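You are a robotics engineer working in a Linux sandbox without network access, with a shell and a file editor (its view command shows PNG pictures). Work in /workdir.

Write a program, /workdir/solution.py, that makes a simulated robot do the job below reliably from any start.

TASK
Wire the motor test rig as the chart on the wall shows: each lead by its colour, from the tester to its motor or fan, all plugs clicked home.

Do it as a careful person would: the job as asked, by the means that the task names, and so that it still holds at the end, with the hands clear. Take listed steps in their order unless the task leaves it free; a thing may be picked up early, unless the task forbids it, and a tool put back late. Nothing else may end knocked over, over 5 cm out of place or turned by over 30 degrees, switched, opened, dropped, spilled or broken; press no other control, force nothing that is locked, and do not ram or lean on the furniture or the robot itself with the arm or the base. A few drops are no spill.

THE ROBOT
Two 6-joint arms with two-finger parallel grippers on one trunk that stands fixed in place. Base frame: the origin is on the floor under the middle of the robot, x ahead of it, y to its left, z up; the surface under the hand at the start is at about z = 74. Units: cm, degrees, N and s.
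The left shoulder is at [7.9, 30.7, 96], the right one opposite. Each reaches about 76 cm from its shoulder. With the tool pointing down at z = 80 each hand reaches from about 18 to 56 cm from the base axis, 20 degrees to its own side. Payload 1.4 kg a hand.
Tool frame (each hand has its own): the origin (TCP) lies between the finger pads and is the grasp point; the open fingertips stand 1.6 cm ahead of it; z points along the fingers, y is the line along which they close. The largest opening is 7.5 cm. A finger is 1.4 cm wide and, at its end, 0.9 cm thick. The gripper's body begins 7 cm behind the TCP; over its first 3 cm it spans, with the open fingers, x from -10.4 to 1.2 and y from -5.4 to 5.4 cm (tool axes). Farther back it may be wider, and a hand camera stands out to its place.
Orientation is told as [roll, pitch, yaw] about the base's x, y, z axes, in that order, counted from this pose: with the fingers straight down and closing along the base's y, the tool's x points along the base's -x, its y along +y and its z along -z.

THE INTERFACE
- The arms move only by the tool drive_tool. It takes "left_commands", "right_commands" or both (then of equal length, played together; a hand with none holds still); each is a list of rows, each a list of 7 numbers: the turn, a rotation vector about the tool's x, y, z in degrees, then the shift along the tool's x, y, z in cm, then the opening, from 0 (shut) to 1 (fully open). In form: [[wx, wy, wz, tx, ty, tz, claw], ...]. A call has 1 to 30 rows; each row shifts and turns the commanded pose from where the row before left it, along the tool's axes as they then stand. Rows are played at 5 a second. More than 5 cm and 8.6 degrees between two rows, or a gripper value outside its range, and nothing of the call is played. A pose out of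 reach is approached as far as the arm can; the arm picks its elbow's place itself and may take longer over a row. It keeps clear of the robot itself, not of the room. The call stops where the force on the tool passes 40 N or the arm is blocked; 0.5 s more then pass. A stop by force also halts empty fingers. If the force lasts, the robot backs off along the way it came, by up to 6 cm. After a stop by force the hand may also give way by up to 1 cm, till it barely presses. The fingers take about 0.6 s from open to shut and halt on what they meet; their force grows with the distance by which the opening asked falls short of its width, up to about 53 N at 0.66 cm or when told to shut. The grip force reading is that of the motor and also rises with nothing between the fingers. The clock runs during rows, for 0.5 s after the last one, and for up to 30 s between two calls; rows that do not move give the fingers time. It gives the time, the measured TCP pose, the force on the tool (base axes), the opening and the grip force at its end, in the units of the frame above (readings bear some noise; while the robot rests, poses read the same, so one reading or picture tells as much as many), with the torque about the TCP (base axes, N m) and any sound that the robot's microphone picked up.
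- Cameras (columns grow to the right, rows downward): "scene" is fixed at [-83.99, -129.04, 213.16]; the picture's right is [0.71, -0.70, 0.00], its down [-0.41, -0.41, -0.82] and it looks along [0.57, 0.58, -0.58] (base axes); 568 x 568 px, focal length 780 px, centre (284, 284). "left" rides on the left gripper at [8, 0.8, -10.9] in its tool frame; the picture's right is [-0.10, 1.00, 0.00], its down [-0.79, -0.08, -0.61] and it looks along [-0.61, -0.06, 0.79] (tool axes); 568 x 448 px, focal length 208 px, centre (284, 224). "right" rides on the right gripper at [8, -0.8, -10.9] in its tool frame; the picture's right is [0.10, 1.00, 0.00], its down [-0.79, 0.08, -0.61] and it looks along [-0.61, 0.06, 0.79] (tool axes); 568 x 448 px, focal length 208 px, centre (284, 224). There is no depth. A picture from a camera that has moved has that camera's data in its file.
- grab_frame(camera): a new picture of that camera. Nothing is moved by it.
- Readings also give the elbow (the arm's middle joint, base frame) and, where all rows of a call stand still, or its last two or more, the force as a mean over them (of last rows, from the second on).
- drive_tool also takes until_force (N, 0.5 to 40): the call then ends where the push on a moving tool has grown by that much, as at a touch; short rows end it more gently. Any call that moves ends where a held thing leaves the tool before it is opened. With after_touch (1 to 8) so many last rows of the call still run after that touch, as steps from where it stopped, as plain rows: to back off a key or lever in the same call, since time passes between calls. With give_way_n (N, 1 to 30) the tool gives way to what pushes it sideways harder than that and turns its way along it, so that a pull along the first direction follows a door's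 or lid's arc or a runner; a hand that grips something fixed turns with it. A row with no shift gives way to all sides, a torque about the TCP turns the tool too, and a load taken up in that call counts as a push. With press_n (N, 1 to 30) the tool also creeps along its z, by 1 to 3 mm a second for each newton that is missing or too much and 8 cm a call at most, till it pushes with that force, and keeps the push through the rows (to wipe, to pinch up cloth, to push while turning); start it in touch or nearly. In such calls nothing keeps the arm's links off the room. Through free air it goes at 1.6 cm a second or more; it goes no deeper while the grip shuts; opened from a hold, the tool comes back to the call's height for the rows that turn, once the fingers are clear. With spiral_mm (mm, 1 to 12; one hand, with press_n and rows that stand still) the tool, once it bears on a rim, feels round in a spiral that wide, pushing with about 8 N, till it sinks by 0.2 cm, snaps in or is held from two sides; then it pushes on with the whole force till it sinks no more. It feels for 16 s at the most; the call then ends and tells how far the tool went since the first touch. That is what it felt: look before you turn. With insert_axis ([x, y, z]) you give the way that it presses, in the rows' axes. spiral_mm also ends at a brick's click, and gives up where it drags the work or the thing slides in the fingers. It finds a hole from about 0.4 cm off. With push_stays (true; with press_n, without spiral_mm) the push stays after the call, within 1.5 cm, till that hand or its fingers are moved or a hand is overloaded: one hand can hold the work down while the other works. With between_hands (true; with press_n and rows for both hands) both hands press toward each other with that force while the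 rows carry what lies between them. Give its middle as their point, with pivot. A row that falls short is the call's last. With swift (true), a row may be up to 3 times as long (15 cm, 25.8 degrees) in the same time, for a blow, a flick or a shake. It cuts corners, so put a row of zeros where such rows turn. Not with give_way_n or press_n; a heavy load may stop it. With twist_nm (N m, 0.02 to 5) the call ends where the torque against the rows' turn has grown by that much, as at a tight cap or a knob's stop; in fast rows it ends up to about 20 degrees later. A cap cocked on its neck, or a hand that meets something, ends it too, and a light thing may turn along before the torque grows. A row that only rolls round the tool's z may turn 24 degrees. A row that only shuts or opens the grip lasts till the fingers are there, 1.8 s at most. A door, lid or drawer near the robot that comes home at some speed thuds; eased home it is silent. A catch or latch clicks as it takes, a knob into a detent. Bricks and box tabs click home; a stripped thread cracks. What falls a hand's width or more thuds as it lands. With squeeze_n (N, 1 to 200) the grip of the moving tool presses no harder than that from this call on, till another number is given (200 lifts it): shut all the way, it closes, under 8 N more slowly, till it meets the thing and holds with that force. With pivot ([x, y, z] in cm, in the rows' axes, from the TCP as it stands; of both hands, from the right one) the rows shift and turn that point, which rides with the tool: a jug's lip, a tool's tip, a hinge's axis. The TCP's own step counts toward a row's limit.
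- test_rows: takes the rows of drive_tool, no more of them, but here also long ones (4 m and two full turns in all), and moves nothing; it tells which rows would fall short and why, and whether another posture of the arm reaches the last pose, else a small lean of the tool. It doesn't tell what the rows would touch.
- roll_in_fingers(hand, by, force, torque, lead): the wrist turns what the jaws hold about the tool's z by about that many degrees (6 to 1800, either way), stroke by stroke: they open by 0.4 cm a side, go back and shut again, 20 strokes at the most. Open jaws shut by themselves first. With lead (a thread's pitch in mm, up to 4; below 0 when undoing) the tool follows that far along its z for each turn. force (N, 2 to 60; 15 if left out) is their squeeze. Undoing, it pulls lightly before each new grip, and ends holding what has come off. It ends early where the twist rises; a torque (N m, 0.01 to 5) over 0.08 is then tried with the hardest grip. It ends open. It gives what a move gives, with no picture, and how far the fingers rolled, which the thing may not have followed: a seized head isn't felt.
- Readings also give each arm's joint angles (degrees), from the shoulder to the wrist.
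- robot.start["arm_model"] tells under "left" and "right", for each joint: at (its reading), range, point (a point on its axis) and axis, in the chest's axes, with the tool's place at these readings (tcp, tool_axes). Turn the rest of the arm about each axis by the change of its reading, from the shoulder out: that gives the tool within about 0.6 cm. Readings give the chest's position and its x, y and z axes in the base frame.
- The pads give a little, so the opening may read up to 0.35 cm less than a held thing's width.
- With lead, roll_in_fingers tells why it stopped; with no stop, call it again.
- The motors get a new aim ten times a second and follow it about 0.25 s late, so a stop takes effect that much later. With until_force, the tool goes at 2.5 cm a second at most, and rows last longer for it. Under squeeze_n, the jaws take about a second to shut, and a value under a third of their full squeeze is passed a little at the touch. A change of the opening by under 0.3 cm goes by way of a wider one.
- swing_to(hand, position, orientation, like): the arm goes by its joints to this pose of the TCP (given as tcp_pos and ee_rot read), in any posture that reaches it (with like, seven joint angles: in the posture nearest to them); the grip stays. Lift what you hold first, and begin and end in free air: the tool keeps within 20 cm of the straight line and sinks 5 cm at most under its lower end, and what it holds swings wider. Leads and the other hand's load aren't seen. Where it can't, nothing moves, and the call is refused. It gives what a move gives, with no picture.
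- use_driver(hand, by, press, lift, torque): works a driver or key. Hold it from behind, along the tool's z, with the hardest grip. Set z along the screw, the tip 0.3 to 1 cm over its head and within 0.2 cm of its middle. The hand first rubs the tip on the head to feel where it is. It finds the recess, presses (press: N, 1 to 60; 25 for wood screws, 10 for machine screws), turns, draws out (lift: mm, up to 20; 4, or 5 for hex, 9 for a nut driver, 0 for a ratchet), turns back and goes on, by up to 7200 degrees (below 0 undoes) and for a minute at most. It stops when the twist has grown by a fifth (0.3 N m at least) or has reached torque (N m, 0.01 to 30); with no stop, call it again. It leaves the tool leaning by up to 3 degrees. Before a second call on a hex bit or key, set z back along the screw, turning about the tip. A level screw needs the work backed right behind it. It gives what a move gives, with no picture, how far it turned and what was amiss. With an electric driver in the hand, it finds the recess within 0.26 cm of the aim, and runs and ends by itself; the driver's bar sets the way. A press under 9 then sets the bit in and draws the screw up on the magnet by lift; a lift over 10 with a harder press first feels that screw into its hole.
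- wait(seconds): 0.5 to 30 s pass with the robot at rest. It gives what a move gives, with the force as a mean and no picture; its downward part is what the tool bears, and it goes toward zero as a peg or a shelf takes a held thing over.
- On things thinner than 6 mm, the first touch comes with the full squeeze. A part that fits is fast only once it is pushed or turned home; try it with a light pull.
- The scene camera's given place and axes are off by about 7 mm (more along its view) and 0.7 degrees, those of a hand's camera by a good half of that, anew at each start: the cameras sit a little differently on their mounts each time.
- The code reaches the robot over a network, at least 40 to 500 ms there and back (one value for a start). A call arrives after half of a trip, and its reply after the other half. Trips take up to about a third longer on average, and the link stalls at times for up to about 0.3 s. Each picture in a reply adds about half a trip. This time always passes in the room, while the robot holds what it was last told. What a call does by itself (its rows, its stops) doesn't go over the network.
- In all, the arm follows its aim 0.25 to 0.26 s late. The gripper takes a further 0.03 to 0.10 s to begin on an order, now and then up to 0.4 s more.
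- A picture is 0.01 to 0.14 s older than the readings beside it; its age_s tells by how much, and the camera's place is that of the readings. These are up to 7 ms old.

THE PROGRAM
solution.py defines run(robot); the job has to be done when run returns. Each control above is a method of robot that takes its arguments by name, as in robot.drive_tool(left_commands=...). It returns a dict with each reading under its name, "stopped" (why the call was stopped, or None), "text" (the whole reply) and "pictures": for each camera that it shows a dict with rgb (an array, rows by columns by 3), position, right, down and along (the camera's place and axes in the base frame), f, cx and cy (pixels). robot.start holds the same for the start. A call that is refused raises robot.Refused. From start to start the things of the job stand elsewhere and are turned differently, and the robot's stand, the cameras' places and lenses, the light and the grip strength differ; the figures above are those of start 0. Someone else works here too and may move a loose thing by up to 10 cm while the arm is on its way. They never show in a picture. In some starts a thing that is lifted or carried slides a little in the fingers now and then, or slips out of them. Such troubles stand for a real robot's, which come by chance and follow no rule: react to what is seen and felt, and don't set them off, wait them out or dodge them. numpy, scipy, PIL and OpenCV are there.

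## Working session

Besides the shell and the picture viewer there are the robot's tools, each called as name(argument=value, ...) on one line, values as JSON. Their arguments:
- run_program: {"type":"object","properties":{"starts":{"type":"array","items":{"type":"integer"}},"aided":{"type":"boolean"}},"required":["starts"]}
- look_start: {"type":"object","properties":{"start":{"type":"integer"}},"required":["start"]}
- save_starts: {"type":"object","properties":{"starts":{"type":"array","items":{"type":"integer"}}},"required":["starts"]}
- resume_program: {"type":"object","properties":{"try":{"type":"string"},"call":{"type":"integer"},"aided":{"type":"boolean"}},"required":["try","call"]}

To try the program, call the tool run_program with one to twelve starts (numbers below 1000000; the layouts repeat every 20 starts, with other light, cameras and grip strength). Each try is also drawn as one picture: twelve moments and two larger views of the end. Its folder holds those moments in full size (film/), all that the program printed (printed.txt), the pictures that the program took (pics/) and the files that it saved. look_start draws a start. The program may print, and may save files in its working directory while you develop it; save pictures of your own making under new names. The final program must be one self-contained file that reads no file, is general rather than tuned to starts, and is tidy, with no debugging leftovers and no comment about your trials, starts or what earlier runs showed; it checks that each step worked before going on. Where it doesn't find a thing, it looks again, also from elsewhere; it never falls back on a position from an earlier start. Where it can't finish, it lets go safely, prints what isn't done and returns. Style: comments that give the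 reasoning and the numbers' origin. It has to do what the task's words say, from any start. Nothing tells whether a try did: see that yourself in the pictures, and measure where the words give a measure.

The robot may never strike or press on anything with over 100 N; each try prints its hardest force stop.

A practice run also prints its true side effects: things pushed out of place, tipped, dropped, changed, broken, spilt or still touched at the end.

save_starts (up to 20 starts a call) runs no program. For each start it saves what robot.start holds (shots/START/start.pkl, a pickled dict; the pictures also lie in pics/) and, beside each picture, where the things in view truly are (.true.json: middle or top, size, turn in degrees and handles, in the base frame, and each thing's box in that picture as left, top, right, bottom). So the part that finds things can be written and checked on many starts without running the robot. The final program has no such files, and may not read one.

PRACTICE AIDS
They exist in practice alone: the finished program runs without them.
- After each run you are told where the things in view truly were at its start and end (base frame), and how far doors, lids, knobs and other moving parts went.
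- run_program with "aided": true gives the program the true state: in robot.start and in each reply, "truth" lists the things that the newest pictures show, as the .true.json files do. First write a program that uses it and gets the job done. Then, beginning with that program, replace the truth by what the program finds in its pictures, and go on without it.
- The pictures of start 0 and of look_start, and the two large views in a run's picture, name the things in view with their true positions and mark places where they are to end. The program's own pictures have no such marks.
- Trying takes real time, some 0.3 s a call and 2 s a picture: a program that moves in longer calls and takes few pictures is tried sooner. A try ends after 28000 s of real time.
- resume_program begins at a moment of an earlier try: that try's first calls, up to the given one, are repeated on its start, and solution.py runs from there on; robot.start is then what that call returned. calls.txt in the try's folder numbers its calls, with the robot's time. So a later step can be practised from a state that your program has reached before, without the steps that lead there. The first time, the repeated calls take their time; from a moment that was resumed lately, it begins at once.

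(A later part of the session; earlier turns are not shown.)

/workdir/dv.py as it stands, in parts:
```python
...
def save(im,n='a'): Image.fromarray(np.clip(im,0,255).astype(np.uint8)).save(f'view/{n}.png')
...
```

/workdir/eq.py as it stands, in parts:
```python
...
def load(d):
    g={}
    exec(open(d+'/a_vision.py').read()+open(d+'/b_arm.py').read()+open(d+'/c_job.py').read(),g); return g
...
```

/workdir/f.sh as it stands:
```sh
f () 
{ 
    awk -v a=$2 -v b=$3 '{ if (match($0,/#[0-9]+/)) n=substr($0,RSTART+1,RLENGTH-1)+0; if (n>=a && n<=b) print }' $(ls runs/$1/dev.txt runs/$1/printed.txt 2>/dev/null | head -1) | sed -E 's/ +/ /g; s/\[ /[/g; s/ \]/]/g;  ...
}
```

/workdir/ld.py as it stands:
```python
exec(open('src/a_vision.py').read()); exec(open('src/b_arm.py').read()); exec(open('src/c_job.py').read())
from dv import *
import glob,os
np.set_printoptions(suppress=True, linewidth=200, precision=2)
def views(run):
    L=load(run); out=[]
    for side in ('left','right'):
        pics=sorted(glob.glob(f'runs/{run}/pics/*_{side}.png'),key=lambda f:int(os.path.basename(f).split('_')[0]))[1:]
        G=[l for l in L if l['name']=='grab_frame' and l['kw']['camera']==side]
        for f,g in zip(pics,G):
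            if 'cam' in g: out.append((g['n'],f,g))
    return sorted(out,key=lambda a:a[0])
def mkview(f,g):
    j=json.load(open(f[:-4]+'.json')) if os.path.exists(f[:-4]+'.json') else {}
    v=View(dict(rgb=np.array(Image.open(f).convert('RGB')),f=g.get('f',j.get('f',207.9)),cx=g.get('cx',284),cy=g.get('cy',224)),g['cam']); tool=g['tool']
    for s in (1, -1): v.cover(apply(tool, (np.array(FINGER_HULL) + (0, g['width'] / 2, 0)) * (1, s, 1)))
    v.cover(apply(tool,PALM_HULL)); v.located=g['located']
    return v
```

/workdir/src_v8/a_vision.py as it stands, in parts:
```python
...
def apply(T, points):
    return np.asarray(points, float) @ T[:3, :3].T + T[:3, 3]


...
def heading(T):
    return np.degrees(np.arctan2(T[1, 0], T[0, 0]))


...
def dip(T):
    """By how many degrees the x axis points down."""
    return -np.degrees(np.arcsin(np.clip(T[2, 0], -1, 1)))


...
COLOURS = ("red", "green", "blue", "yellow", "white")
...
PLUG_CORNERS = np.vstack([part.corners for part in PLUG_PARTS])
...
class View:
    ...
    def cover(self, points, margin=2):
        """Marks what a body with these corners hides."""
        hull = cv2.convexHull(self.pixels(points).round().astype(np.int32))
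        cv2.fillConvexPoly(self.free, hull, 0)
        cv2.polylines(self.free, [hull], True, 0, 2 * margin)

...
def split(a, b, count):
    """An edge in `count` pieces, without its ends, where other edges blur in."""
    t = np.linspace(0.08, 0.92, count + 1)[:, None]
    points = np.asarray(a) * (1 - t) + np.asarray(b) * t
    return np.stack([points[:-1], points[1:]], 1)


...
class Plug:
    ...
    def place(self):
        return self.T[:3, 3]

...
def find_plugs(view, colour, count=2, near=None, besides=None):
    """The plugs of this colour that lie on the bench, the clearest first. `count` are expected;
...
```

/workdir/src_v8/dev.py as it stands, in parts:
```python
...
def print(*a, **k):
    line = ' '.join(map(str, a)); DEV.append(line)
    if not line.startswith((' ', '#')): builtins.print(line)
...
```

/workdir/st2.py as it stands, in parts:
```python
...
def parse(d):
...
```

```bash
cd /workdir && . ./f.sh; f 027_start426 14 49 | grep -v "look . ok" | cut -c1-150;  f 027_start408 84 118 | grep -v "look . ok" | cut -c1-150; python3 - <<'EOF'
import glob,os
from PIL import Image, ImageDraw
def pics(run,ns):
    calls=[int(l.split()[0]) for l in open(f'/workdir/runs/{run}/calls.txt') if 'grab_frame' in l]
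    fs=[f for f in sorted(glob.glob(f'/workdir/runs/{run}/pics/*.png'),key=lambda f:int(os.path.basename(f).split('_')[0])) if not os.path.basename(f).startswith('000')]
    return [(n,f) for n,f in zip(calls,fs) if ns[0]<=n<=ns[1]]
sel=pics('027_start426',(20,46))[-4:]+pics('027_start408',(90,116))[-4:]
im=Image.new('RGB',(426*4,336*2))
for k,(n,f) in enumerate(sel):
    a=Image.open(f).convert('RGB').rotate(180).resize((426,336)); ImageDraw.Draw(a).text((5,5),f'call {n}',fill=(255,0,0)); im.paste(a,(426*(k%4),336*(k//4)))
im.save('/workdir/view/a.png')
EOF
```

```text
 #14 survey -> 2 views r(-14,-6,5 s0.5) r(-14,0,8 s0.5) g(-7,17,13 s0.4) g(-7,21,3 s0.4) b(-9,-29,13 s0.6) b(-10,-24,12 s0.6) y(-6,11,-25 s0.5) y(-8,6
 #14 plan -> ('blue', -36) caught gy rw wr_ yg_ awkward 0s
 ways hoist 0.2 r y-24 l40 | 0.4 r y-24 l20 | 0.5 r y-29 l40 | 0.7 r y-29 l20 
#16 t17 hoist <right blue [-10.08 -23.56 -3.75] [-3.2 -1.3 12.2] s0.60 lean 40 back 0.9 turn 0> -36
 #18 follow blue [-10.33 -23.47 -3.44] [0.6 -0.6 12.8] s0.66 rel [-0.25 -0.35 9.34] 
 #18 follow blue [-10.28 -23.46 -3.49] [0.3 -0.8 12.7] s0.66 rel [-0.3 -0.35 9.39] 
 #20 follow blue [-10.07 -23.41 -3.64] [-0.1 -0.4 12.1] s0.68 rel [-1.13 -0.06 3.44] 
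 #22 follow blue [-10.01 -23.41 -3.59] [-0.4 -2. 11.7] s0.55 rel [-1.09 -0.13 1.53] 
 #24 pick -> held [0.05 0. -0.28] [0. 0.2 0.] width 1.41
 #32 arc -> top 6 end [-8.8 -32.6 -3.24] [0.2 0.3 0.]
 #49 survey -> 5 views r(-14,-6,5 s0.6) r(-14,0,8 s0.6) g(-7,17,10 s0.5) g(-7,21,3 s0.4) b(-11,-36,-56 s0.6) y(-8,6,-22 s0.5) y(-6,11,-22 s0.5) w(-7,-
 #49 plan -> ('red', 31) caught gy rw wr_ yg_ awkward b 0s
 ways hoist 1.0 l y-6 l20 | 1.0 l y0 l20 | 1.2 l y0 l0 | 1.3 l y0 l-10 
#84 t126 hoist <left green [-15.59 10.38 -3.79] [0.1 -1.4 24.5] s0.23 lean 20 back 0.5 turn 0> 31
 #86 follow green [-15.57 10.29 -3.56] [-4.6 0.3 20.4] s0.66 rel [-3.9 1.88 10.35] 
 #86 follow green [-15.52 10.3 -3.61] [-4.3 0.1 20.6] s0.67 rel [-3.93 1.9 10.4] 
 #88 follow green [-15.43 10.28 -3.74] [-2.3 -1.2 17.8] s0.67 rel [-0.64 0.26 3.01] 
 #90 follow green [-15.68 10.3 -3.58] [-0.5 -0.7 19.7] s0.67 rel [-0.54 0.24 1.73] 
 #92 follow green [-15.65 10.29 -3.65] [-1.3 -0.9 19.1] s0.69 rel [-0.84 0.15 1.77] 
 #94 pick -> held [0.02 0. -0.2] [0. 0. 0.] width 1.46
 #103 arc -> top 7 end [-8.8 27.2 -3.24] [0. -0.7 -0.]
```

View /workdir/view/a.png

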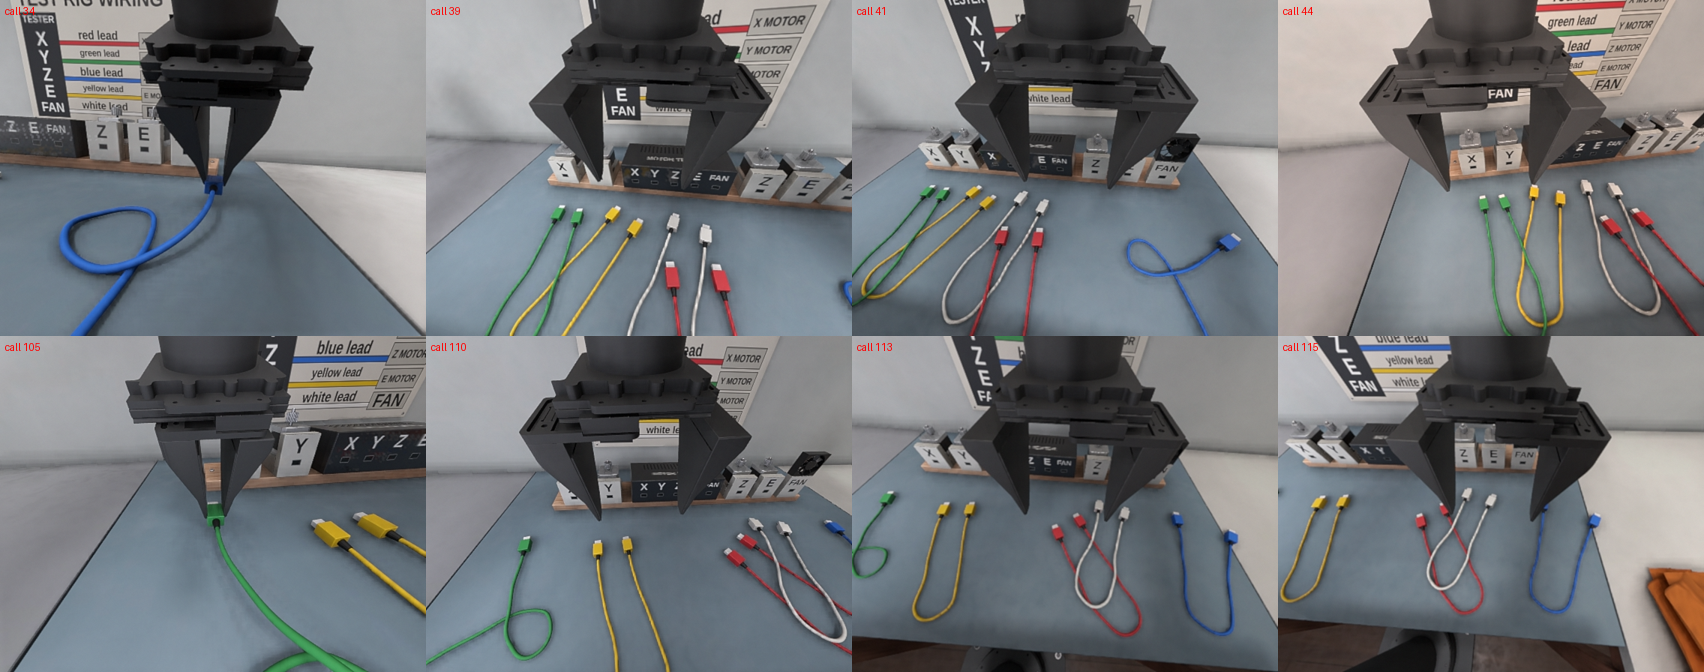

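```bash
cd /workdir && cat > hl.py <<'EOF'
exec(open('ld.py').read())
import st2,sys,pickle
NAME=dict(zip('rgbyw',COLOURS)); R=[]
for d in sorted(glob.glob('runs/02[12457]_start*')):
    run=os.path.basename(d); ev=st2.parse(d); V=views(run); L=load(run)
    for i,e in enumerate(ev):
        if e['k']!='hoist': continue
        nxt=next((s for s in ev[i+1:] if s['k']=='survey'),None)
        w=[l['n'] for l in L if l['name']=='wait' and l['kw']['seconds']==3 and e['n']<l['n']<nxt['n']]
        if not w: continue
        c=[(k,f,g) for k,f,g in V if w[0]<k<w[0]+6 and g['held'] is not None and g['tool'][2,3]>3]
        res=nxt['loose'].get(e['c'],[])
        if not c: R.append((run,e,None,res)); continue
        k,f,g=c[0]; v=mkview(f,g); v.cover(apply(g['tool']@g['held'],PLUG_CORNERS))
        ps=find_plugs(v,NAME[e['c']],2)
        R.append((run,e,[(round(p.place[0]),round(p.place[1]),round(heading(p.T)),round(p.score,1),round(dip(p.T)),bool(p.on_side)) for p in ps],res))
pickle.dump(R,open('hl.pkl','wb'))
EOF
python3 hl.py; python3 - <<'EOF'
import pickle,numpy as np
R=pickle.load(open('/workdir/hl.pkl','rb')); print(len(R))
for run,e,ps,res in R:
    bad=len(res)<2 or max(abs(p[2]) for p in res)>55 or any(p[3] for p in res)
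    if bad or not ps or abs(ps[0][2])>55 or ps[0][5] or len(ps)>1: print('BAD' if bad else '   ',run[1:].replace('_start',' '),e['n'],e['arm'],e['c'],e['goal'],ps,[p[:3]+(('S',) if p[3] else ()) for p in res])
g=np.array([(ps[0][0],ps[0][2]) for _,_,ps,_ in R if ps]); print(np.percentile(g,[2,10,50,90,98],axis=0))
EOF
```

```text
214
    21 100 50 r r -5 [(-11, -6, -20, 0.3, 0, True)] [(-9, -1, -16), (-10, -5, -13)]
    21 100 86 l r 31 [(-12, 33, 13, 0.5, -2, True)] [(-12, 33, 16), (-8, 28, 12)]
    21 100 321 l g 20 [(-12, 25, 43, 0.2, -3, True)] [(-12, 25, 33), (-8, 17, 12)]
    21 101 57 r w -23 [(-13, -23, -18, 0.2, 10, True)] [(-11, -23, -15), (-7, -18, -10)]
    21 101 125 l r 37 [(-11, 32, -39, 0.4, 1, True)] [(-8, 41, -18), (-10, 33, -21)]
    21 101 161 r b -36 [(-11, -37, -27, 0.3, -1, True)] [(-11, -35, -18), (-8, -32, -9)]
    21 105 16 r b -36 [(-10, -35, -10, 0.4, 1, True)] [(-9, -35, 1), (-9, -30, -3)]
BAD 21 105 47 l g 31 [(-10, 32, 23, 0.5, -2, True)] [(-8, 27, 59), (-9, 31, 44)]
    21 105 76 l g 29 [(-12, 31, 25, 0.3, 1, True)] [(-7, 25, 18), (-11, 30, 21)]
    21 105 104 l r 37 [(-10, 36, -14, 0.3, 1, True)] [(-7, 42, -14), (-9, 37, -9)]
    21 105 203 l w 8 [(-12, 9, 19, 0.4, 2, True), (-5, 2, -166, 0.0, 17, True)] [(-9, 4, 12), (-11, 8, 12)]
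    21 108 30 r b -36 [] [(-9, -33, -13), (-18, -43, -53)]
    21 108 63 r w -23 [] [(-10, -23, 4), (-9, -19, -4)]
    21 108 133 r r 1 [(-10, 1, 9, 0.3, -1, True)] [(-10, -1, 6), (-9, -5, 9)]
    21 108 168 l r 37 [(-11, 33, -26, 0.1, -2, True)] [(-8, 41, -18), (-10, 35, -22)]
    21 109 16 r b -36 [(-11, -37, -17, 0.4, 0, True)] [(-9, -31, -8), (-11, -36, -16)]
    21 109 48 r b -36 [(-12, -39, -32, 0.4, -1, True)] [(-9, -33, -13), (-11, -38, -25)]
    21 109 79 l r 37 [(-15, 32, -55, 0.1, 0, True)] [(-8, 40, -19), (-13, 32, -30)]
    21 109 235 l g 23 [] [(-8, 20, 18), (-10, 24, 13)]
    21 109 261 l g 22 [(-11, 26, 47, 0.3, 27, True)] [(-10, 24, -1), (-12, 18, 3)]
    21 113 18 r w -36 None [(-4, -32, -16), (-6, -36, -14)]
BAD 21 113 48 r r 8 [(-10, 9, 24, 0.5, 0, True)] [(-8, 4, 58), (-9, 8, 43)]
    21 113 275 l g 31 [(-6, 28, -23, 0.4, 0, True)] [(-4, 29, 21), (-4, 35, 15)]
    21 114 51 l r 37 [] [(-8, 41, -9), (-7, 38, 11)]
    21 115 16 r y -36 [(-9, -32, 28, 0.3, -1, True)] [(-9, -33, 12), (-9, -39, 11)]
    21 115 80 l r 37 [(-12, 34, -26, 0.2, 2, True)] [(-10, 35, -23), (-8, 41, -18)]
    21 116 18 r b -36 [(-14, -42, -48, 0.3, 1, True)] [(-9, -32, -14), (-13, -41, -37)]
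    21 117 18 r b -36 None [(-4, -33, -27), (-11, -39, -44)]
    21 117 46 l r 31 [] [(-12, 25, -34), (-7, 36, -10)]
    21 119 18 r w -30 [] [(-9, -26, -11), (-14, -38, -47)]
    21 119 88 r w -32 [(-11, -33, -12, 0.4, 3, True)] [(-9, -27, -14), (-10, -32, -13)]
    21 119 325 l g 21 [(-11, 26, 42, 0.3, 1, True)] [(-8, 17, -30), (-3, 26, -15)]
    22 123 13 r r -9 [(-10, -12, -28, 0.5, 2, True)] [(-7, -6, -10), (-9, -11, -16)]
    22 123 41 r b -36 [(-10, -36, -10, 0.5, 1, True)] [(-9, -35, -7), (-7, -30, -10)]
    22 123 69 r y -23 [(-12, -26, -34, 0.4, 2, True)] [(-9, -20, -15), (-11, -25, -21)]
    22 123 100 r w 8 [(-10, 12, 32, 0.3, 2, True)] [(-7, 4, 7), (-8, 11, 29)]
    22 123 132 l r 31 [(-11, 32, 23, 0.4, 0, True)] [(-9, 27, 12), (-10, 32, 14)]
    22 124 18 r b -36 [(-11, -37, -19, 0.4, -1, True)] [(-10, -31, -11), (-10, -36, -13)]
    22 124 50 l r 37 [(-14, 32, -45, 0.4, 0, True)] [(-9, 40, -22), (-12, 33, -34)]
    22 124 82 r w -23 [(-10, -23, -3, 0.1, 2, True)] [(-10, -21, -7), (-9, -17, -11)]
    22 124 268 l g 23 [(-13, 23, 11, 0.4, 1, True)] [(-10, 24, 14), (-7, 19, 15)]
    22 124 294 l y 11 [(-10, 8, -35, 0.4, 1, True)] [(-10, 9, -20), (-9, 15, -12)]
    22 126 16 r b -36 [(-8, -36, -14, 0.3, 1, True)] [(-8, -35, -3), (-7, -30, -6)]
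    22 126 47 l r 31 [(-10, 33, 27, 0.5, 1, True)] [(-9, 27, 9), (-9, 32, 12)]
    22 126 79 r b -36 [(-13, -38, -27, 0.3, 1, True)] [(-9, -32, -14), (-12, -37, -21)]
    22 126 225 l g 19 [(-10, 23, 30, 0.3, 0, True)] [(-9, 21, 27), (-7, 15, 18)]
    22 127 49 l r 37 [(-11, 33, -34, 0.3, 0, True)] [(-8, 41, -10), (-9, 34, -20)]
    22 127 252 l g 25 [(-10, 28, 27, 0.2, -1, True)] [(-9, 22, 12), (-9, 26, 13)]
    22 130 18 r b -36 [(-12, -41, -39, 0.2, 4, True)] [(-12, -40, -37), (-9, -33, -20)]
    22 130 50 l r 31 [(-12, 27, -32, 0.3, 0, True)] [(-11, 28, -28), (-9, 36, -13)]
BAD 22 131 18 r w -36 [(-2, -39, -168, 0.0, 11, True)] [(-10, -33, 23)]
    22 131 229 l r 31 [(-9, 33, 25, 0.4, 0, True)] [(-8, 32, 9), (-8, 27, 13)]
    22 131 263 l g 19 [(-12, 21, 28, 0.4, -1, True)] [(-11, 20, 21), (-9, 15, 16)]
    22 132 48 r w -23 [(-9, -19, 25, 0.3, -1, False), (-10, -19, -178, 0.0, -1, True)] [(-15, -14, 41), (-9, -20, 34)]
    22 132 80 l r 37 [(-13, 40, 44, 0.4, -1, True)] [(-8, 34, 26), (-11, 39, 27)]
    22 133 16 r w -36 None [(-4, -32, -29), (-8, -37, -35)]
    22 133 49 l g 31 [(-5, 24, -37, 0.4, 0, True)] [(-6, 26, -16), (-4, 35, -5)]
BAD 22 133 82 r b -23 [(-9, -26, -28, 0.4, -1, True)] [(-3, -23, 58), (-9, -19, 70)]
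    22 133 114 r r 8 None [(-4, 5, 20), (-11, 13, 42)]
    22 137 18 r b -36 None [(-4, -33, -18), (-9, -38, -21)]
    22 137 46 l r 31 None [(-10, 28, -39), (-4, 35, -20)]
    22 137 272 l r 31 [(-14, 34, 32, 0.4, 1, True)] [(-5, 27, -8), (-9, 38, 19)]
    22 137 298 l g 18 None [(-4, 14, 16), (-9, 21, 30)]
    22 153 18 r w -36 None [(-8, -36, -13), (-4, -33, -22)]
    22 153 48 r r 8 [(-13, 8, 24, 0.2, 0, True)] [(-6, 3, -15), (-5, 11, -8)]
    22 153 83 r b -22 [(-11, -19, 27, 0.3, -2, True)] [(-3, -21, -45), (-7, -22, -30)]
    22 153 112 l r 37 None [(-4, 34, 18), (-6, 38, 11)]
    22 153 428 l g 23 [(-17, 27, 54, 0.5, 0, True)] [(-11, 17, -8), (-13, 29, 11)]
    22 157 18 r b -36 None [(-8, -38, -19), (-4, -33, -14)]
    22 157 46 l r 31 None [(-13, 25, -51), (-3, 35, -16)]
    22 157 289 l r 30 None [(-7, 29, -14), (-4, 34, -15)]
    24 200 13 r w -36 [(-11, -32, 33, 0.2, 6, True)] [(-11, -33, 14), (-10, -39, 10)]
    24 202 16 r w -30 [(-13, -26, 40, 0.1, 4, True), (-6, -33, -166, 0.0, 0, True)] [(-11, -26, 25), (-9, -34, 8)]
    24 202 44 l r 37 [(-10, 36, 5, 0.3, -2, True)] [(-9, 38, -3), (-8, 42, -11)]
    24 202 187 l y 8 [(-11, 13, 33, 0.3, -1, True)] [(-11, 12, 25), (-9, 5, 15)]
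    24 202 223 l g 24 [(-11, 28, 35, 0.3, -1, True)] [(-9, 21, 7), (-10, 27, 16)]
BAD 24 202 332 l g 24 [(-11, 24, 7, 0.3, 0, True)] [(-9, 18, 3), (-9, 24, 0, 'S')]
    24 202 364 l g 21 [] [(-16, 17, -52), (-8, 25, -26)]
    24 202 396 l y 8 [(-11, 13, 27, 0.2, 0, True)] [(-10, 12, 25), (-9, 5, 15)]
    24 203 19 r r -9 [(-12, -12, -33, 0.4, 1, True)] [(-7, -5, -13), (-11, -11, -25)]
    24 203 86 r b -36 [(-12, -37, -21, 0.3, 0, True)] [(-11, -36, -15), (-9, -31, -12)]
    24 203 117 l r 31 [(-12, 35, 40, 0.4, 0, True)] [(-11, 34, 26), (-8, 28, 16)]
    24 203 147 r y -23 [(-12, -26, -30, 0.3, 2, True)] [(-9, -19, -17), (-11, -25, -22)]
    24 203 180 r w 8 [(-2, 5, -171, 0.2, -1, True), (-11, 12, 34, 0.2, -7, False), (-7, 4, -165, 0.0, 0, True)] [(-9, 0, 7), (-12, 10, 37)]
    24 203 212 r w 8 [(-10, 10, 25, 0.4, 1, True), (-7, 4, -169, 0.1, -2, True), (-3, 5, -172, 0.1, -1, True)] [(-7, 4, 15), (-9, 9, 22)]
    24 208 39 r b -36 [(-11, -36, -5, 0.4, 1, True)] [(-9, -30, -8), (-10, -34, -6)]
    24 208 101 l g 31 [(-9, 30, 5, 0.4, 1, True)] [(-8, 25, 7), (-8, 29, 3)]
    24 208 168 l r 37 [(-11, 36, -23, 0.3, 2, True)] [(-9, 37, -17), (-8, 42, -16)]
    24 208 198 r w -23 [(-12, -24, -2, 0.3, 1, True), (-4, -17, 179, 0.0, 1, True)] [(-9, -18, -11), (-11, -23, -10)]
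    24 212 16 r b -36 [(-13, -41, -47, 0.2, 1, True)] [(-9, -32, -11), (-12, -40, -32)]
BAD 24 212 47 l r 37 [] [(-11, 38, 73)]
    24 212 82 l w -1 [(-2, 2, 166, 0.3, 1, True), (-14, -5, -42, 0.2, -3, False)] [(-9, 3, -18), (-14, -4, -34)]
    24 212 319 l g 25 [(-12, 28, 33, 0.3, -1, True)] [(-9, 22, 15), (-11, 27, 21)]
    24 213 18 r w -36 None [(-4, -32, -18), (-6, -36, -13)]
    24 213 47 l g 31 [(-8, 27, -31, 0.3, -1, True)] [(-7, 29, -14), (-4, 36, -8)]
BAD 24 213 80 r r 8 None [(-3, 5, 45), (-13, 12, 70)]
BAD 24 213 135 r r 8 None [(-8, 4, -30, 'S'), (-4, 10, -24)]
BAD 24 213 320 l y 18 None [(-3, 15, 3)]
    24 214 16 r b -36 [(-9, -38, -20, 0.3, 0, True)] [(-8, -37, 2), (-9, -33, -6)]
    24 214 47 l r 37 [(-12, 35, -17, 0.2, 1, True)] [(-8, 42, -12), (-11, 37, -12)]
    24 215 15 l r 37 [(-12, 37, 17, 0.1, 11, True)] [(-4, 33, 11), (-8, 38, 12)]
    24 215 49 r w -36 [] [(-9, -33, -12), (-12, -39, -26)]
    24 215 111 r w -36 [(-11, -38, -25, 0.2, 1, True)] [(-9, -33, -10), (-10, -37, -12)]
    24 217 18 r b -36 None [(-8, -39, -22), (-4, -33, -21)]
    24 217 46 l r 31 None [(-4, 35, -10), (-7, 30, -9)]
    24 219 18 r w -30 [(-13, -32, -25, 0.3, 4, True), (-7, -25, -179, 0.0, -2, True)] [(-11, -31, -22), (-9, -26, -14)]
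    24 219 227 l y 8 [(-12, 9, 16, 0.4, 1, True)] [(-7, 5, 9), (-9, 10, 11)]
    24 219 309 l g 8 [(-8, 12, 35, 0.4, -1, True)] [(-9, 5, 7), (-9, 10, 3)]
    24 233 17 l g 31 [(-8, 27, -30, 0.3, 0, True)] [(-8, 29, -14), (-4, 35, -14)]
    24 233 48 r w -36 None [(-7, -36, -10), (-4, -32, -14)]
    24 233 78 r r 8 [(-11, 12, 42, 0.4, 0, True)] [(-5, 5, 0), (-8, 13, 5)]
    24 233 366 r y -36 None [(-8, -31, 17), (-4, -39, 5)]
    24 239 18 r w -30 [(-10, -36, -45, 0.3, 3, True), (-6, -26, -174, 0.0, -1, True)] [(-9, -26, -11), (-11, -34, -29)]
    24 239 46 l r 31 [(-9, 27, -32, 0.4, 1, True)] [(-8, 28, -19), (-9, 35, -7)]
    24 239 266 l y 8 [(-11, 11, 35, 0.5, 0, True)] [(-10, 10, 22), (-8, 5, 17)]
    24 239 363 l r 31 [(-12, 32, 18, 0.4, 2, True), (-7, 23, -15, 0.0, -1, False)] [(-7, 29, 22), (-11, 31, 18)]
    24 239 387 l g 19 [] [(-15, 20, 41), (-9, 15, 33)]
    25 241 16 r b -36 [(-12, -37, -33, 0.3, 0, True)] [(-9, -31, -10), (-11, -36, -19)]
    25 241 48 l r 37 [(-9, 37, -9, 0.3, 0, True)] [(-8, 41, -7), (-8, 38, -2)]
    25 246 16 r b -36 [(-12, -41, -43, 0.2, 1, True)] [(-8, -33, -6), (-11, -40, -21)]
    25 246 47 l r 31 [(-10, 33, 26, 0.4, 1, True)] [(-9, 27, 11), (-9, 32, 12)]
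    25 246 195 l g 19 [(-11, 24, 42, 0.2, -3, True)] [(-11, 23, 36), (-7, 15, 19)]
    25 246 243 l y 8 [(-10, 11, 26, 0.4, 0, True)] [(-9, 9, 17), (-9, 5, 14)]
    25 253 18 r w -36 None [(-4, -33, -15), (-6, -36, -6)]
    25 253 48 r r 8 None [(-10, 12, 43), (-4, 5, 20)]
    25 253 255 l g 31 [(-11, 26, -40, 0.3, -1, True)] [(-10, 27, -29), (-4, 35, -18)]
    27 400 15 r w -36 [] [(-12, -40, -24), (-9, -32, -12)]
    27 400 48 r r -5 [(-11, -10, -41, 0.2, 1, True)] [(-11, -9, -17), (-9, -1, -6)]
    27 400 84 l r 31 [(-11, 30, -15, 0.3, 0, True)] [(-8, 36, -16), (-10, 32, -5)]
    27 402 36 r b -36 [(-6, -40, -29, 0.3, 0, True)] [(-8, -38, -3), (-9, -33, -5)]
    27 403 13 r r -9 [(-8, -11, -21, 0.5, 1, True)] [(-7, -5, -11), (-7, -10, -13)]
    27 403 41 r b -36 [(-13, -40, -44, 0.4, 2, True)] [(-9, -33, -13), (-12, -39, -26)]
    27 403 75 l r 31 [(-13, 34, 25, 0.4, 1, True)] [(-8, 28, 17), (-12, 33, 23)]
    27 405 47 l g 31 [(-6, 35, 32, 0.4, -1, True)] [(-9, 28, 31), (-7, 33, 14)]
    27 405 80 l r 42 [(-11, 40, -19, 0.3, 1, True)] [(-4, 43, -8), (-6, 39, 1)]
    27 405 172 l w 8 [(-11, 10, 14, 0.4, -1, False), (-2, 3, 180, 0.0, -2, True)] [(-11, 11, 8), (-9, 5, 7)]
    27 406 16 r b -36 [(-10, -40, -40, 0.3, 1, True)] [(-8, -32, -12), (-10, -39, -19)]
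BAD 27 406 47 l r 31 [(-12, 26, -25, 0.1, -1, True), (-13, 26, -27, 0.0, -1, True)] [(-14, 21, -55), (-9, 24, -58)]
    27 406 423 l g 37 [(-10, 41, 44, 0.2, -3, True)] [(-9, 34, 15), (-10, 41, 26)]
    27 408 13 r b -36 [(-13, -43, -50, 0.3, 1, True)] [(-9, -33, -8), (-12, -42, -31)]
    27 408 46 r w -23 [(-12, -21, 0, 0.3, 2, True)] [(-9, -21, -22), (-7, -16, -10)]
BAD 27 408 84 l g 31 [] [(-26, 38, 124), (-9, 30, 12)]
    27 408 122 r r 1 [(-8, 2, 15, 0.3, 0, True)] [(-9, -4, 7), (-8, 1, 5)]
BAD 27 408 157 l g 31 [] [(-10, 25, -54), (-26, 38, 155)]
    27 408 230 r r 23 [(-12, 22, 1, 0.3, -2, True)] [(-7, 20, 10), (-9, 28, 1)]
    27 412 18 r w -36 [(-12, -30, 45, 0.1, 7, True)] [(-11, -31, 22), (-9, -39, 10)]
    27 412 50 l r 37 [(-9, 38, 26, 0.3, 0, True)] [(-8, 32, 14), (-9, 37, 12)]
    27 412 259 l g 25 [(-14, 28, 45, 0.4, 0, True)] [(-9, 22, 13), (-12, 28, 19)]
    27 413 18 r w -36 None [(-4, -32, -23), (-9, -37, -20)]
BAD 27 413 50 r b -20 [(-8, -24, -38, 0.3, -2, True)] [(-2, -17, 85), (-9, -18, 95)]
    27 413 82 r r 8 [(-15, 11, 70, 0.2, 0, True)] [(-6, 5, 21), (-14, 12, 43)]
    27 413 432 l g 31 [(-10, 27, -32, 0.5, -1, True)] [(-9, 28, -20), (-4, 35, -15)]
    27 413 547 r y -36 None [(-7, -31, 17), (-4, -39, 11)]
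    27 414 18 r b -36 [(-11, -38, -22, 0.3, 1, True)] [(-9, -32, -8), (-10, -37, -4)]
    27 414 49 l r 37 [] [(-12, 42, -8), (-9, 40, 21)]
    27 415 49 r y -36 [(-15, -33, 32, 0.3, 2, True)] [(-13, -33, 28), (-9, -39, 21)]
    27 415 86 r w 8 [(-13, 9, 27, 0.3, 2, True), (-4, 4, -169, 0.0, 0, True)] [(-9, 4, 17), (-12, 9, 21)]
    27 419 17 l r 31 [(-9, 27, -30, 0.3, 1, True)] [(-7, 28, -17), (-9, 36, -7)]
    27 419 49 r w -30 [(-2, -25, -177, 0.2, 0, True), (-9, -32, -19, 0.1, -6, False)] [(-9, -20, -4), (-10, -30, -30)]
    27 419 84 r w -30 [(-10, -30, -2, 0.1, 3, True)] [(-10, -29, -4), (-9, -25, -13)]
    27 419 459 l r 31 [(-12, 32, 18, 0.3, 3, True)] [(-9, 28, 20), (-11, 31, 22)]
BAD 27 426 16 r b -36 [] [(-11, -36, -56)]
    27 426 51 l r 31 [(-10, 33, 25, 0.4, 1, True)] [(-9, 27, 11), (-10, 32, 13)]
    27 426 157 l g 19 [(-13, 24, 45, 0.4, -2, True)] [(-7, 16, 16), (-12, 23, 37)]
    27 426 191 l g 19 [(-11, 21, 16, 0.4, -2, True)] [(-10, 20, 12), (-7, 15, 14)]
BAD 27 426 890 r y -36 [(-10, -35, -29, 0.1, 2, True)] [(-9, -30, 15), (-10, -35, -22, 'S')]
    27 426 917 r y -36 [] [(-11, -33, 37), (-12, -37, -20)]
    27 426 1048 r w -23 [(-9, -21, -43, 0.5, -2, False), (-4, -25, -176, 0.0, 2, True)] [(-10, -21, -43), (-9, -26, 16)]
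[[-14.54 -52.7 ]
 [-13.   -38.7 ]
 [-11.     0.5 ]
 [ -8.    35.7 ]
 [ -3.38  46.08]]
```

```bash
cd /workdir && wc -l src/*.py && cat mk.sh && cat src/c_job.py | sed -n 1,330p
```

```text
   809 src/a_vision.py
   333 src/b_arm.py
   888 src/c_job.py
   113 src/dev.py
  2143 total
#!/bin/bash
cd /workdir
if [ "$1" = final ]; then cat src/a_vision.py src/b_arm.py src/c_job.py > solution.py; else cat src/a_vision.py src/b_arm.py src/c_job.py src/dev.py $1 > solution.py; fi
python3 -m pyflakes solution.py 2>/dev/null; python3 -c "import solution"


# --------------------------------------------------------------------------
# How the hand holds a plug
# --------------------------------------------------------------------------

# The corners (tool x, z) with which a finger touches things: its straight back edge, its tip,
# then the steps of its sloping edge. The first step stands 3.3 cm out.
FINGER_CORNERS = np.array([(0.55, 0, -3.0), (0.45, 0, 1.68), (-0.8, 0, 1.55), (-3.3, 0, 0.55), (-5.2, 0, -1.6),
                           (-7.1, 0, -3.7)])
FINGER_EDGE = np.vstack([np.linspace(a, b, 15) for a, b in zip(FINGER_CORNERS, FINGER_CORNERS[1:4])])
# So a plug only gets home if it is held at its rear by fingers that lean toward the socket.
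# At 50 degrees that step is 2.55 cm ahead of the TCP and stays 0.4 cm behind the body's
# front; a few degrees more would bring the camera down onto the leads on the mat.
PLUGGING_LEAN, PLUGGING_BACK = 50.0, 1.85
LEANS = (40, 20, 0, -10, -18)  # for taking a plug from above; leaning back, the hand gets closer to the rig
LOW, HIGH = 0.2, 0.5   # fingertips over the mat: on a clear mat, and clearing a cable
READY = 2.7            # opening round a plug; it fits between the tester's plugs, 3.7 cm apart
HOVER = 6.0            # over the grasp: the fingertips clear plugs that are in their sockets
TOUCH = 22             # N that end a way down; well beyond the 15 N that the joints' friction may show


def hold(lean, back, gap):
    """The tool's pose in the frame of a lying plug: leaning toward its nose, the TCP `back`
    behind its middle and the fingers' lowest point `gap` over its underside."""
    T = pose((-back, 0, 0), pitch=-lean) @ DOWN
    return shifted(T, (0, 0, gap - BODY[2] / 2 - apply(T, FINGER_CORNERS)[:, 2].min()))


def closed_on(opening, width):
    """Whether the shut fingers have a thing of this width between them. The pads give, so the
    opening reads up to a third of a centimetre less."""
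    return -0.33 < opening - width < 0.05


def hand_points():
    """Points on the outside of the ready hand, with its camera, in the tool frame. The fifth joint's
    motor stands 9 cm out from the roll axis (x = -4.4), in a direction that changes with the roll."""
    fingers = [corner + (0, y, 0) for corner in FINGER_CORNERS for y in np.linspace(-1, 1, 3) * (2.5 - corner[2] / 4)]
    palm = itertools.product(np.linspace(-10.4, 1.2, 4), np.linspace(-5.4, 5.4, 4), (-7, -10))
    camera = itertools.product((6.8, 9.2), (-2, 2), (-9.7, -12.1))
    wrist = [apply(pose((-4.4, 0, -13.6), yaw=roll), (-9, 0, 0)) for roll in range(-60, 61, 20)]
    return np.array([*fingers, *palm, *camera, *wrist])


HAND_POINTS = hand_points()


def meets_rig(tool, filled):
    """Whether the hand would touch the rig (its board reaches from y = -32.5 to 27, the
    motors' pulleys to z = 6.5, the fan to 8.8) or a plug in its socket; with 4 mm to spare."""
    x, y, z = apply(tool, HAND_POINTS).T
    top = np.where(abs(y - SOCKETS["load", "FAN"][0]) < 3.5, 8.8, np.where((x > 1) & (abs(y) > 10.5), 6.5, RIG_TOP))
    hit = (x > -0.4) & (y > -33) & (y < 27.5) & (z < top + 0.4)
    for socket in filled:
        hit |= (x > -BODY[0] - BOOT - 0.4) & (abs(y - SOCKETS[socket][0]) < 1.2) & (z < 1)
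    return hit.any()


def grid(T, xs, ys, zs):
    """Points 2 mm apart, half a cable's thickness, in a box about the pose T."""
    return apply(T, np.stack(np.meshgrid(*(np.arange(low, high + 0.01, 0.2) for low, high in (xs, ys, zs))),
                             -1).reshape(-1, 3))


def at_socket(socket, gap, height=0.0):
    """A plug's pose with its tip `gap` before a socket."""
    return pose((-TIP - gap, SOCKETS[socket][0], height))


def lies_well(plug):
    """Whether a plug lies flat, or with its tail propped up no more than the hand can follow,
    and not facing the robot, where the wrist can't get behind it."""
    return abs(plug.T[2, 1]) < 0.4 and -CLEAR_DIP < dip(plug.T) < 28 and abs(heading(plug.T)) < 110


class Grasp(namedtuple("Grasp", "arm plug lean back turn")):
    """A way to take a lying plug; with `turn` = 180 the hand faces its tail."""

    @classmethod
    def for_plugging(cls, arm, plug):
        return cls(arm, plug, PLUGGING_LEAN, PLUGGING_BACK, 0)

    @classmethod
    def from_above(cls, arm, plug, lean, turn=0, ahead=0.0):
        """For moving a plug about: with the pads at the body's middle, or `ahead` of it."""
        pad = apply(hold(lean, 0, 0), (-0.15, 0, 1.15))[0]  # the middle of the part that grips
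        return cls(arm, plug, lean, pad - ahead, turn)

    def tool(self, T, gap=HIGH):
        """For plugging, the hand follows a plug whose tail is propped up."""
        pitch = dip(T) if self.lean == PLUGGING_LEAN and dip(T) > CLEAR_DIP else 0
        return level(T) @ pose(pitch=pitch, yaw=self.turn) @ hold(self.lean, self.back, gap)

    def footprint(self, height, ys=(-2.2, -1.8, -1.4, -1.1, 1.1, 1.4, 1.8, 2.2)):
        """Where the fingers come within `height` of the mat as they go down and close."""
        points = apply(self.tool(self.plug.T, LOW), np.vstack([FINGER_EDGE + (0, y, 0) for y in ys]))
        return points[points[:, 2] < points[:, 2].min() - LOW + height]

    def cable_beside(self, bench):
        return bench.taken(self.footprint(CABLE + 0.3)) > 0.03

    def hindrance(self, bench, raised):
        """A cost for what lies in the fingers' way: little for a cable on the mat, which they can
        clear; much for a plug, and for a cable that they would trap and carry off. The leads
        of the `raised` colours hang from sockets."""
        others = [colour for colour in COLOURS if colour != self.plug.colour]
        T, low = level(self.plug.T), self.footprint(BODY[2] + 0.1)
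        beside = [apply(inv(plug.T), low) for plug in bench.plugs if plug is not self.plug]
        return (0.3 * self.cable_beside(bench)
                + 6 * any(((abs(p[:, 0] - 0.1) < 1.8) & (abs(p[:, 1]) < 0.85)).any() for p in beside)
                + 4 * ramp(bench.taken(grid(T, (-0.8, 0.8), (-0.4, 0.4), (0, 0)), others), 0.05, 0.2)
                + 3 * ramp(bench.hanging(grid(T, (-1.5, 2.0), (-1.8, 1.8), (0.7, 2.7)), set(raised) & set(others)),
                           0.01, 0.06))


# --------------------------------------------------------------------------
# The order of work
# --------------------------------------------------------------------------

LENGTH = 38  # of a lead; left to itself it lies in a U with both plugs side by side
SPAN = 32    # with its plugs farther apart than this it is taut
SLACK = 25   # up to here the springy cable doesn't drag the one plug after the other
APART = 7    # between the plugs of a lead that is laid aside: room for a finger, and for scatter
ACROSS = 15  # so far beyond the robot's middle each arm can take a plug
MAT_Y = (-41, 37)  # the mat's ends

# A lead as the plan sees it: the y range of its loose plugs and of its sockets, whether one end
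# is in already, whether it has to be laid better first, how often it was laid anew, and a cost
# for starting with it now.
Lead = namedtuple("Lead", "lying lane begun awkward laid delay")


def gap_between(a, b):
    return max(a[0] - b[1], b[0] - a[1])


def passes(start, end, y):
    return (y - start) * (y - end) < 0


def changes_hands(start, end, middle):
    """Whether no one arm reaches both of these y."""
    return min(start, end) < middle - ACROSS and max(start, end) > middle + ACROSS


def covered(lying, lane):
    """How surely (0 to 1) the loop of a lead plugged in at `lane` lies on or by these plugs;
    it bulges out by 1.5 to 4 cm beyond its sockets."""
    return min(max((4 - gap_between(lying, lane)) / 2.5, 0), 1)


def outline(plugs):
    """The area that a loose lead's U takes up behind its plugs; its bend is often out of sight."""
    along = sum(plug.T[:2, 0] for plug in plugs)
    along = along / (np.linalg.norm(along) + 1e-9)
    return cv2.convexHull(np.float32([plug.place[:2] - back * along + aside * along[::-1] * (1, -1)
                                      for plug in plugs for back in (0, LENGTH / 2) for aside in (-0.3, 0.3)]))


def plugging_cost(lead, here, others, looped, middle):
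    """The trouble in plugging in a lead that lies at `here`, with loose plugs at `others` and
    finished leads at the lanes `looped`."""
    # The first plug goes to the nearer socket; the other shouldn't be dragged, least onto a loop.
    stretch, nearer = min((max(abs(y - here[0]), abs(y - here[1])) * (not lead.begun), y) for y in lead.lane)
    dragged = [nearer + SLACK * np.sign(here[0] - nearer)] * 2
    way = (min(here[0], lead.lane[0]), max(here[1], lead.lane[1]))
    return (7 * sum(covered(there, lead.lane) for there in others)         # plugs that its loop buries
            + 0.15 * sum(gap_between(way, there) < 0 for there in others)  # leads that it passes over
            + 0.3 * max(0, stretch - SLACK)
            + 3 * (stretch > SLACK + 2) * max((covered(dragged, lane) for lane in looped), default=0)
            + sum(changes_hands(start, end, middle) for start, end in zip(here, lead.lane)))


def laying_cost(lead, here, y, others, looped, middle):
    """The same for laying it aside round `y`; infinite where there is no room or no arm gets there."""
    slot = (y - APART / 2, y + APART / 2)
    # High up an arm gets only half as far across.
    within_reach = (here[1] > middle - ACROSS and y > middle - ACROSS / 2
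                    or here[0] < middle + ACROSS and y < middle + ACROSS / 2)
    if lead.begun or not within_reach or any(gap_between(slot, there) <= 3.5 for there in others):
        return np.inf
    return (1.5 + lead.laid + abs(y - sum(here) / 2) / 100
            + 0.15 * max(0, MAT_Y[0] - slot[0], slot[1] - MAT_Y[1])  # beyond the mat
            + 3 * max((covered(slot, lane) for lane in looped), default=0))


def first_move(leads, done, caught, under, middle):
    """(colour, None) to plug a lead in, or (colour, y) to lay it aside there.

    A plugged lead lies over whatever is loose in front of its sockets, and such a plug can
    hardly be got out without pulling on it. So this searches for the cheapest way in which each
    lead finds its lane clear; taking a plug once more counts about 1. `done`: the lanes of
    finished leads. (a, b) is in `caught` if a, drawn along the mat, may take b with it, and in
    `under` if a lies beneath b. `middle`: the y before the robot's middle."""
    # A lead may be laid just clear of any lane, or farther out to the left, where the mat is free.
    lanes, room = [lead.lane for lead in leads.values()] + done, 5 + APART / 2
    edges = sorted({round(y) for lane in lanes for y in (lane[1] + room, lane[0] - room)})
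    slots = [*edges, edges[-1] + APART - 1, edges[-1] + APART + 4]
    tick = itertools.count()
    queue, settled = [(0, 0, {colour: lead.lying for colour, lead in leads.items()}, None)], set()
    while True:
        cost, _, lying, first = heapq.heappop(queue)
        if not lying:
            return first
        if tuple(lying.items()) in settled:
            continue
        settled.add(tuple(lying.items()))
        untouched = {colour for colour in lying if lying[colour] is leads[colour].lying}
        looped = done + [lead.lane for colour, lead in leads.items() if colour not in lying]
        for colour, here in lying.items():
            lead, rest = leads[colour], {other: there for other, there in lying.items() if other != colour}
            pairs = {(colour, other) for other in untouched if colour in untouched}
            moves = [(None, rest, plugging_cost(lead, here, rest.values(), looped, middle)
                      + 5 * bool(pairs & caught) + 2 * (lead.awkward and colour in untouched))]
            moves += [(y, {**lying, colour: (y - APART / 2, y + APART / 2)},
                       laying_cost(lead, here, y, rest.values(), looped, middle) + 1.2 * bool(pairs & under))
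                      for y in [*slots, round(sum(here) / 2)]]
            for y, after, extra in moves:
                if extra < np.inf:
                    heapq.heappush(queue, (cost + extra + (0 if first else lead.delay), next(tick), after,
                                           first or (colour, y)))


# --------------------------------------------------------------------------
# The job
# --------------------------------------------------------------------------

# Poses (x, y, z, lean) in the base frame for the left arm; the right arm's are their mirror images.
# With the hand leaning 35 degrees, the camera has both the rig and the wall in view; with it about
# upright, it sees the plugs from 28 cm, some 15 pixels long, and still the labels behind them.
PARKED = (27, 46, 100, 0)
FIRST_LOOKS = ((34, 2, 95, 35), (33, 10, 95, 35), (34, -5, 95, 35), (33, 18, 95, 35))
LOOKOUTS = ((32, 16, 91, 5), (35, 1, 90, 10), (32, 31, 91, 0), (40, 22, 90, 0), (40, 6, 90, 0), (28, 12, 94, -12),
            (28, 28, 94, -12))
# The robot's own frame reaches to x = 17 below z = 86.4, and the arm doesn't keep its camera off
# it by itself. The margins are for the joints' errors.
ROBOT_FRONT, ROBOT_TOP = 18.2, 87.5
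# How a plug's tip is offered to a socket, try after try: so far aside, sliding down between these
# heights. The mouth leads it in from 2 mm off, and on the flat face it slides down by itself.
OFFERS = ((0, 0.25, 0.1), (0, 0.6, -0.45), (0.25, 0.45, -0.3), (-0.25, 0.45, -0.3))
HANG = MAT_Z + LENGTH + 5  # held this high, a lead hangs clear of the others
LANDS_X = -5.0             # where its lower plug is set down: near the rig, with room to swing
ASKEW = 0.25               # a plug's rear off its place by more is turned 5 degrees or stands proud
PATIENCE = 14              # setbacks after which a lead is given up, enough to try every kind of grasp


class Job:
    """What is known of the rig and the leads, and the steps of the work. Costs of ways are in
    the plan's unit: about 1 for taking a plug once more."""

    def __init__(self, robot):
        self.estimate = Estimate()
        self.arms = [Arm(robot, side, self.estimate) for side in ("left", "right")]
        self.active = None
        self.chart = {}                                  # channel: colour
        self.filled = set()                              # sockets with their plug clicked home
        self.loose = {colour: [] for colour in COLOURS}  # plugs as last seen
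        self.bench = None
        self.held = None                                 # (colour, pose in the tool frame)
        self.anchor = None                               # where the held lead's other end is
        self.setbacks = Counter()
        self.tipped = Counter()                          # tries to tip a plug off its side
        self.pressed = Counter()                         # second pushes on plugs in their sockets
        self.failed = []                                 # grasps that didn't work
        self.laid = []                                   # leads laid anew, each over those before
        self.shifted_from = []                           # places from which plugs were moved

    def sockets(self, colour):
        return [socket for socket in SOCKETS if self.chart[socket[1]] == colour]

    def open_sockets(self, colour):
        return [socket for socket in self.sockets(colour) if socket not in self.filled]

    def other_end(self, plug):
        """Where the other end of this plug's lead is; the plug's own place if that isn't known."""
        ends = ([at_socket(socket, 0)[:3, 3] for socket in self.sockets(plug.colour) if socket in self.filled]
                + [other.place for other in self.loose[plug.colour] if other is not plug])
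        return (ends or [plug.place])[0]

    # ---- moving about and looking

    def rise(self, arm):
        """Straight up, till the hand is over the rig and the leads."""
        if arm.tool[2, 3] < RIG_TOP:
            arm.go(self.off_frame(shifted(arm.tool, (-0.5, 0, RIG_TOP + 2 - arm.tool[2, 3]))))

    def use(self, arm):
        """Makes this the working arm; the other waits at its side. On its first use the camera's
        mount is measured, with the fingers before another background if need be."""
        if arm is self.active:
            return
        other = self.arms[1 - arm.index]
        self.rise(other)
        other.station(PARKED)
        self.active = arm
        for place in ((32, 14, 96, 10), (30, 28, 92, 0), (34, 4, 90, 0)):
            if not arm.calibrated:
                arm.claw = 1.0
                arm.station(place)
                arm.calibrate()

    def begin(self):
        """Finds the rig and reads the chart."""
        # The labels only match from a guess that is right to a few cm and degrees, so several are tried.
        guesses = [(dx, 0, 0, yaw) for yaw in (0, -8, 8) for dx in (0, -4, 4)]
        found = False
        for arm, place in itertools.product(self.arms[::-1], FIRST_LOOKS):
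            self.use(arm)
            arm.station(place)
            view = arm.look(starts=guesses[:1] if found else guesses)
            found |= view.located
            self.chart = (read_chart(view) if view.located else None) or {}
            if self.chart:
                return
        raise Setback("the chart couldn't be read" if found else "the rig wasn't found")

    def survey(self, colours, most):
        """Looks from up to `most` places, till all loose plugs of these leads are seen from near."""
        expected = {colour: [plug.place for plug in self.loose[colour]] for colour in colours}
        lookouts, views = list(itertools.product(self.arms, LOOKOUTS)), []
        self.loose.update({colour: [] for colour in colours})

        def wanted(colour):  # from over 17 cm aside, a plug is too small to tell how it lies
            good = [plug for plug in self.loose[colour]
                    if plug.score > 0.2 and min(abs(view.eye[1] - plug.place[1]) for view in views) < 17]
            return len(good) < len(self.open_sockets(colour))

        def effort(lookout):  # best near where the wanted plugs were, and away from the views so far
            arm, place = lookout
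```

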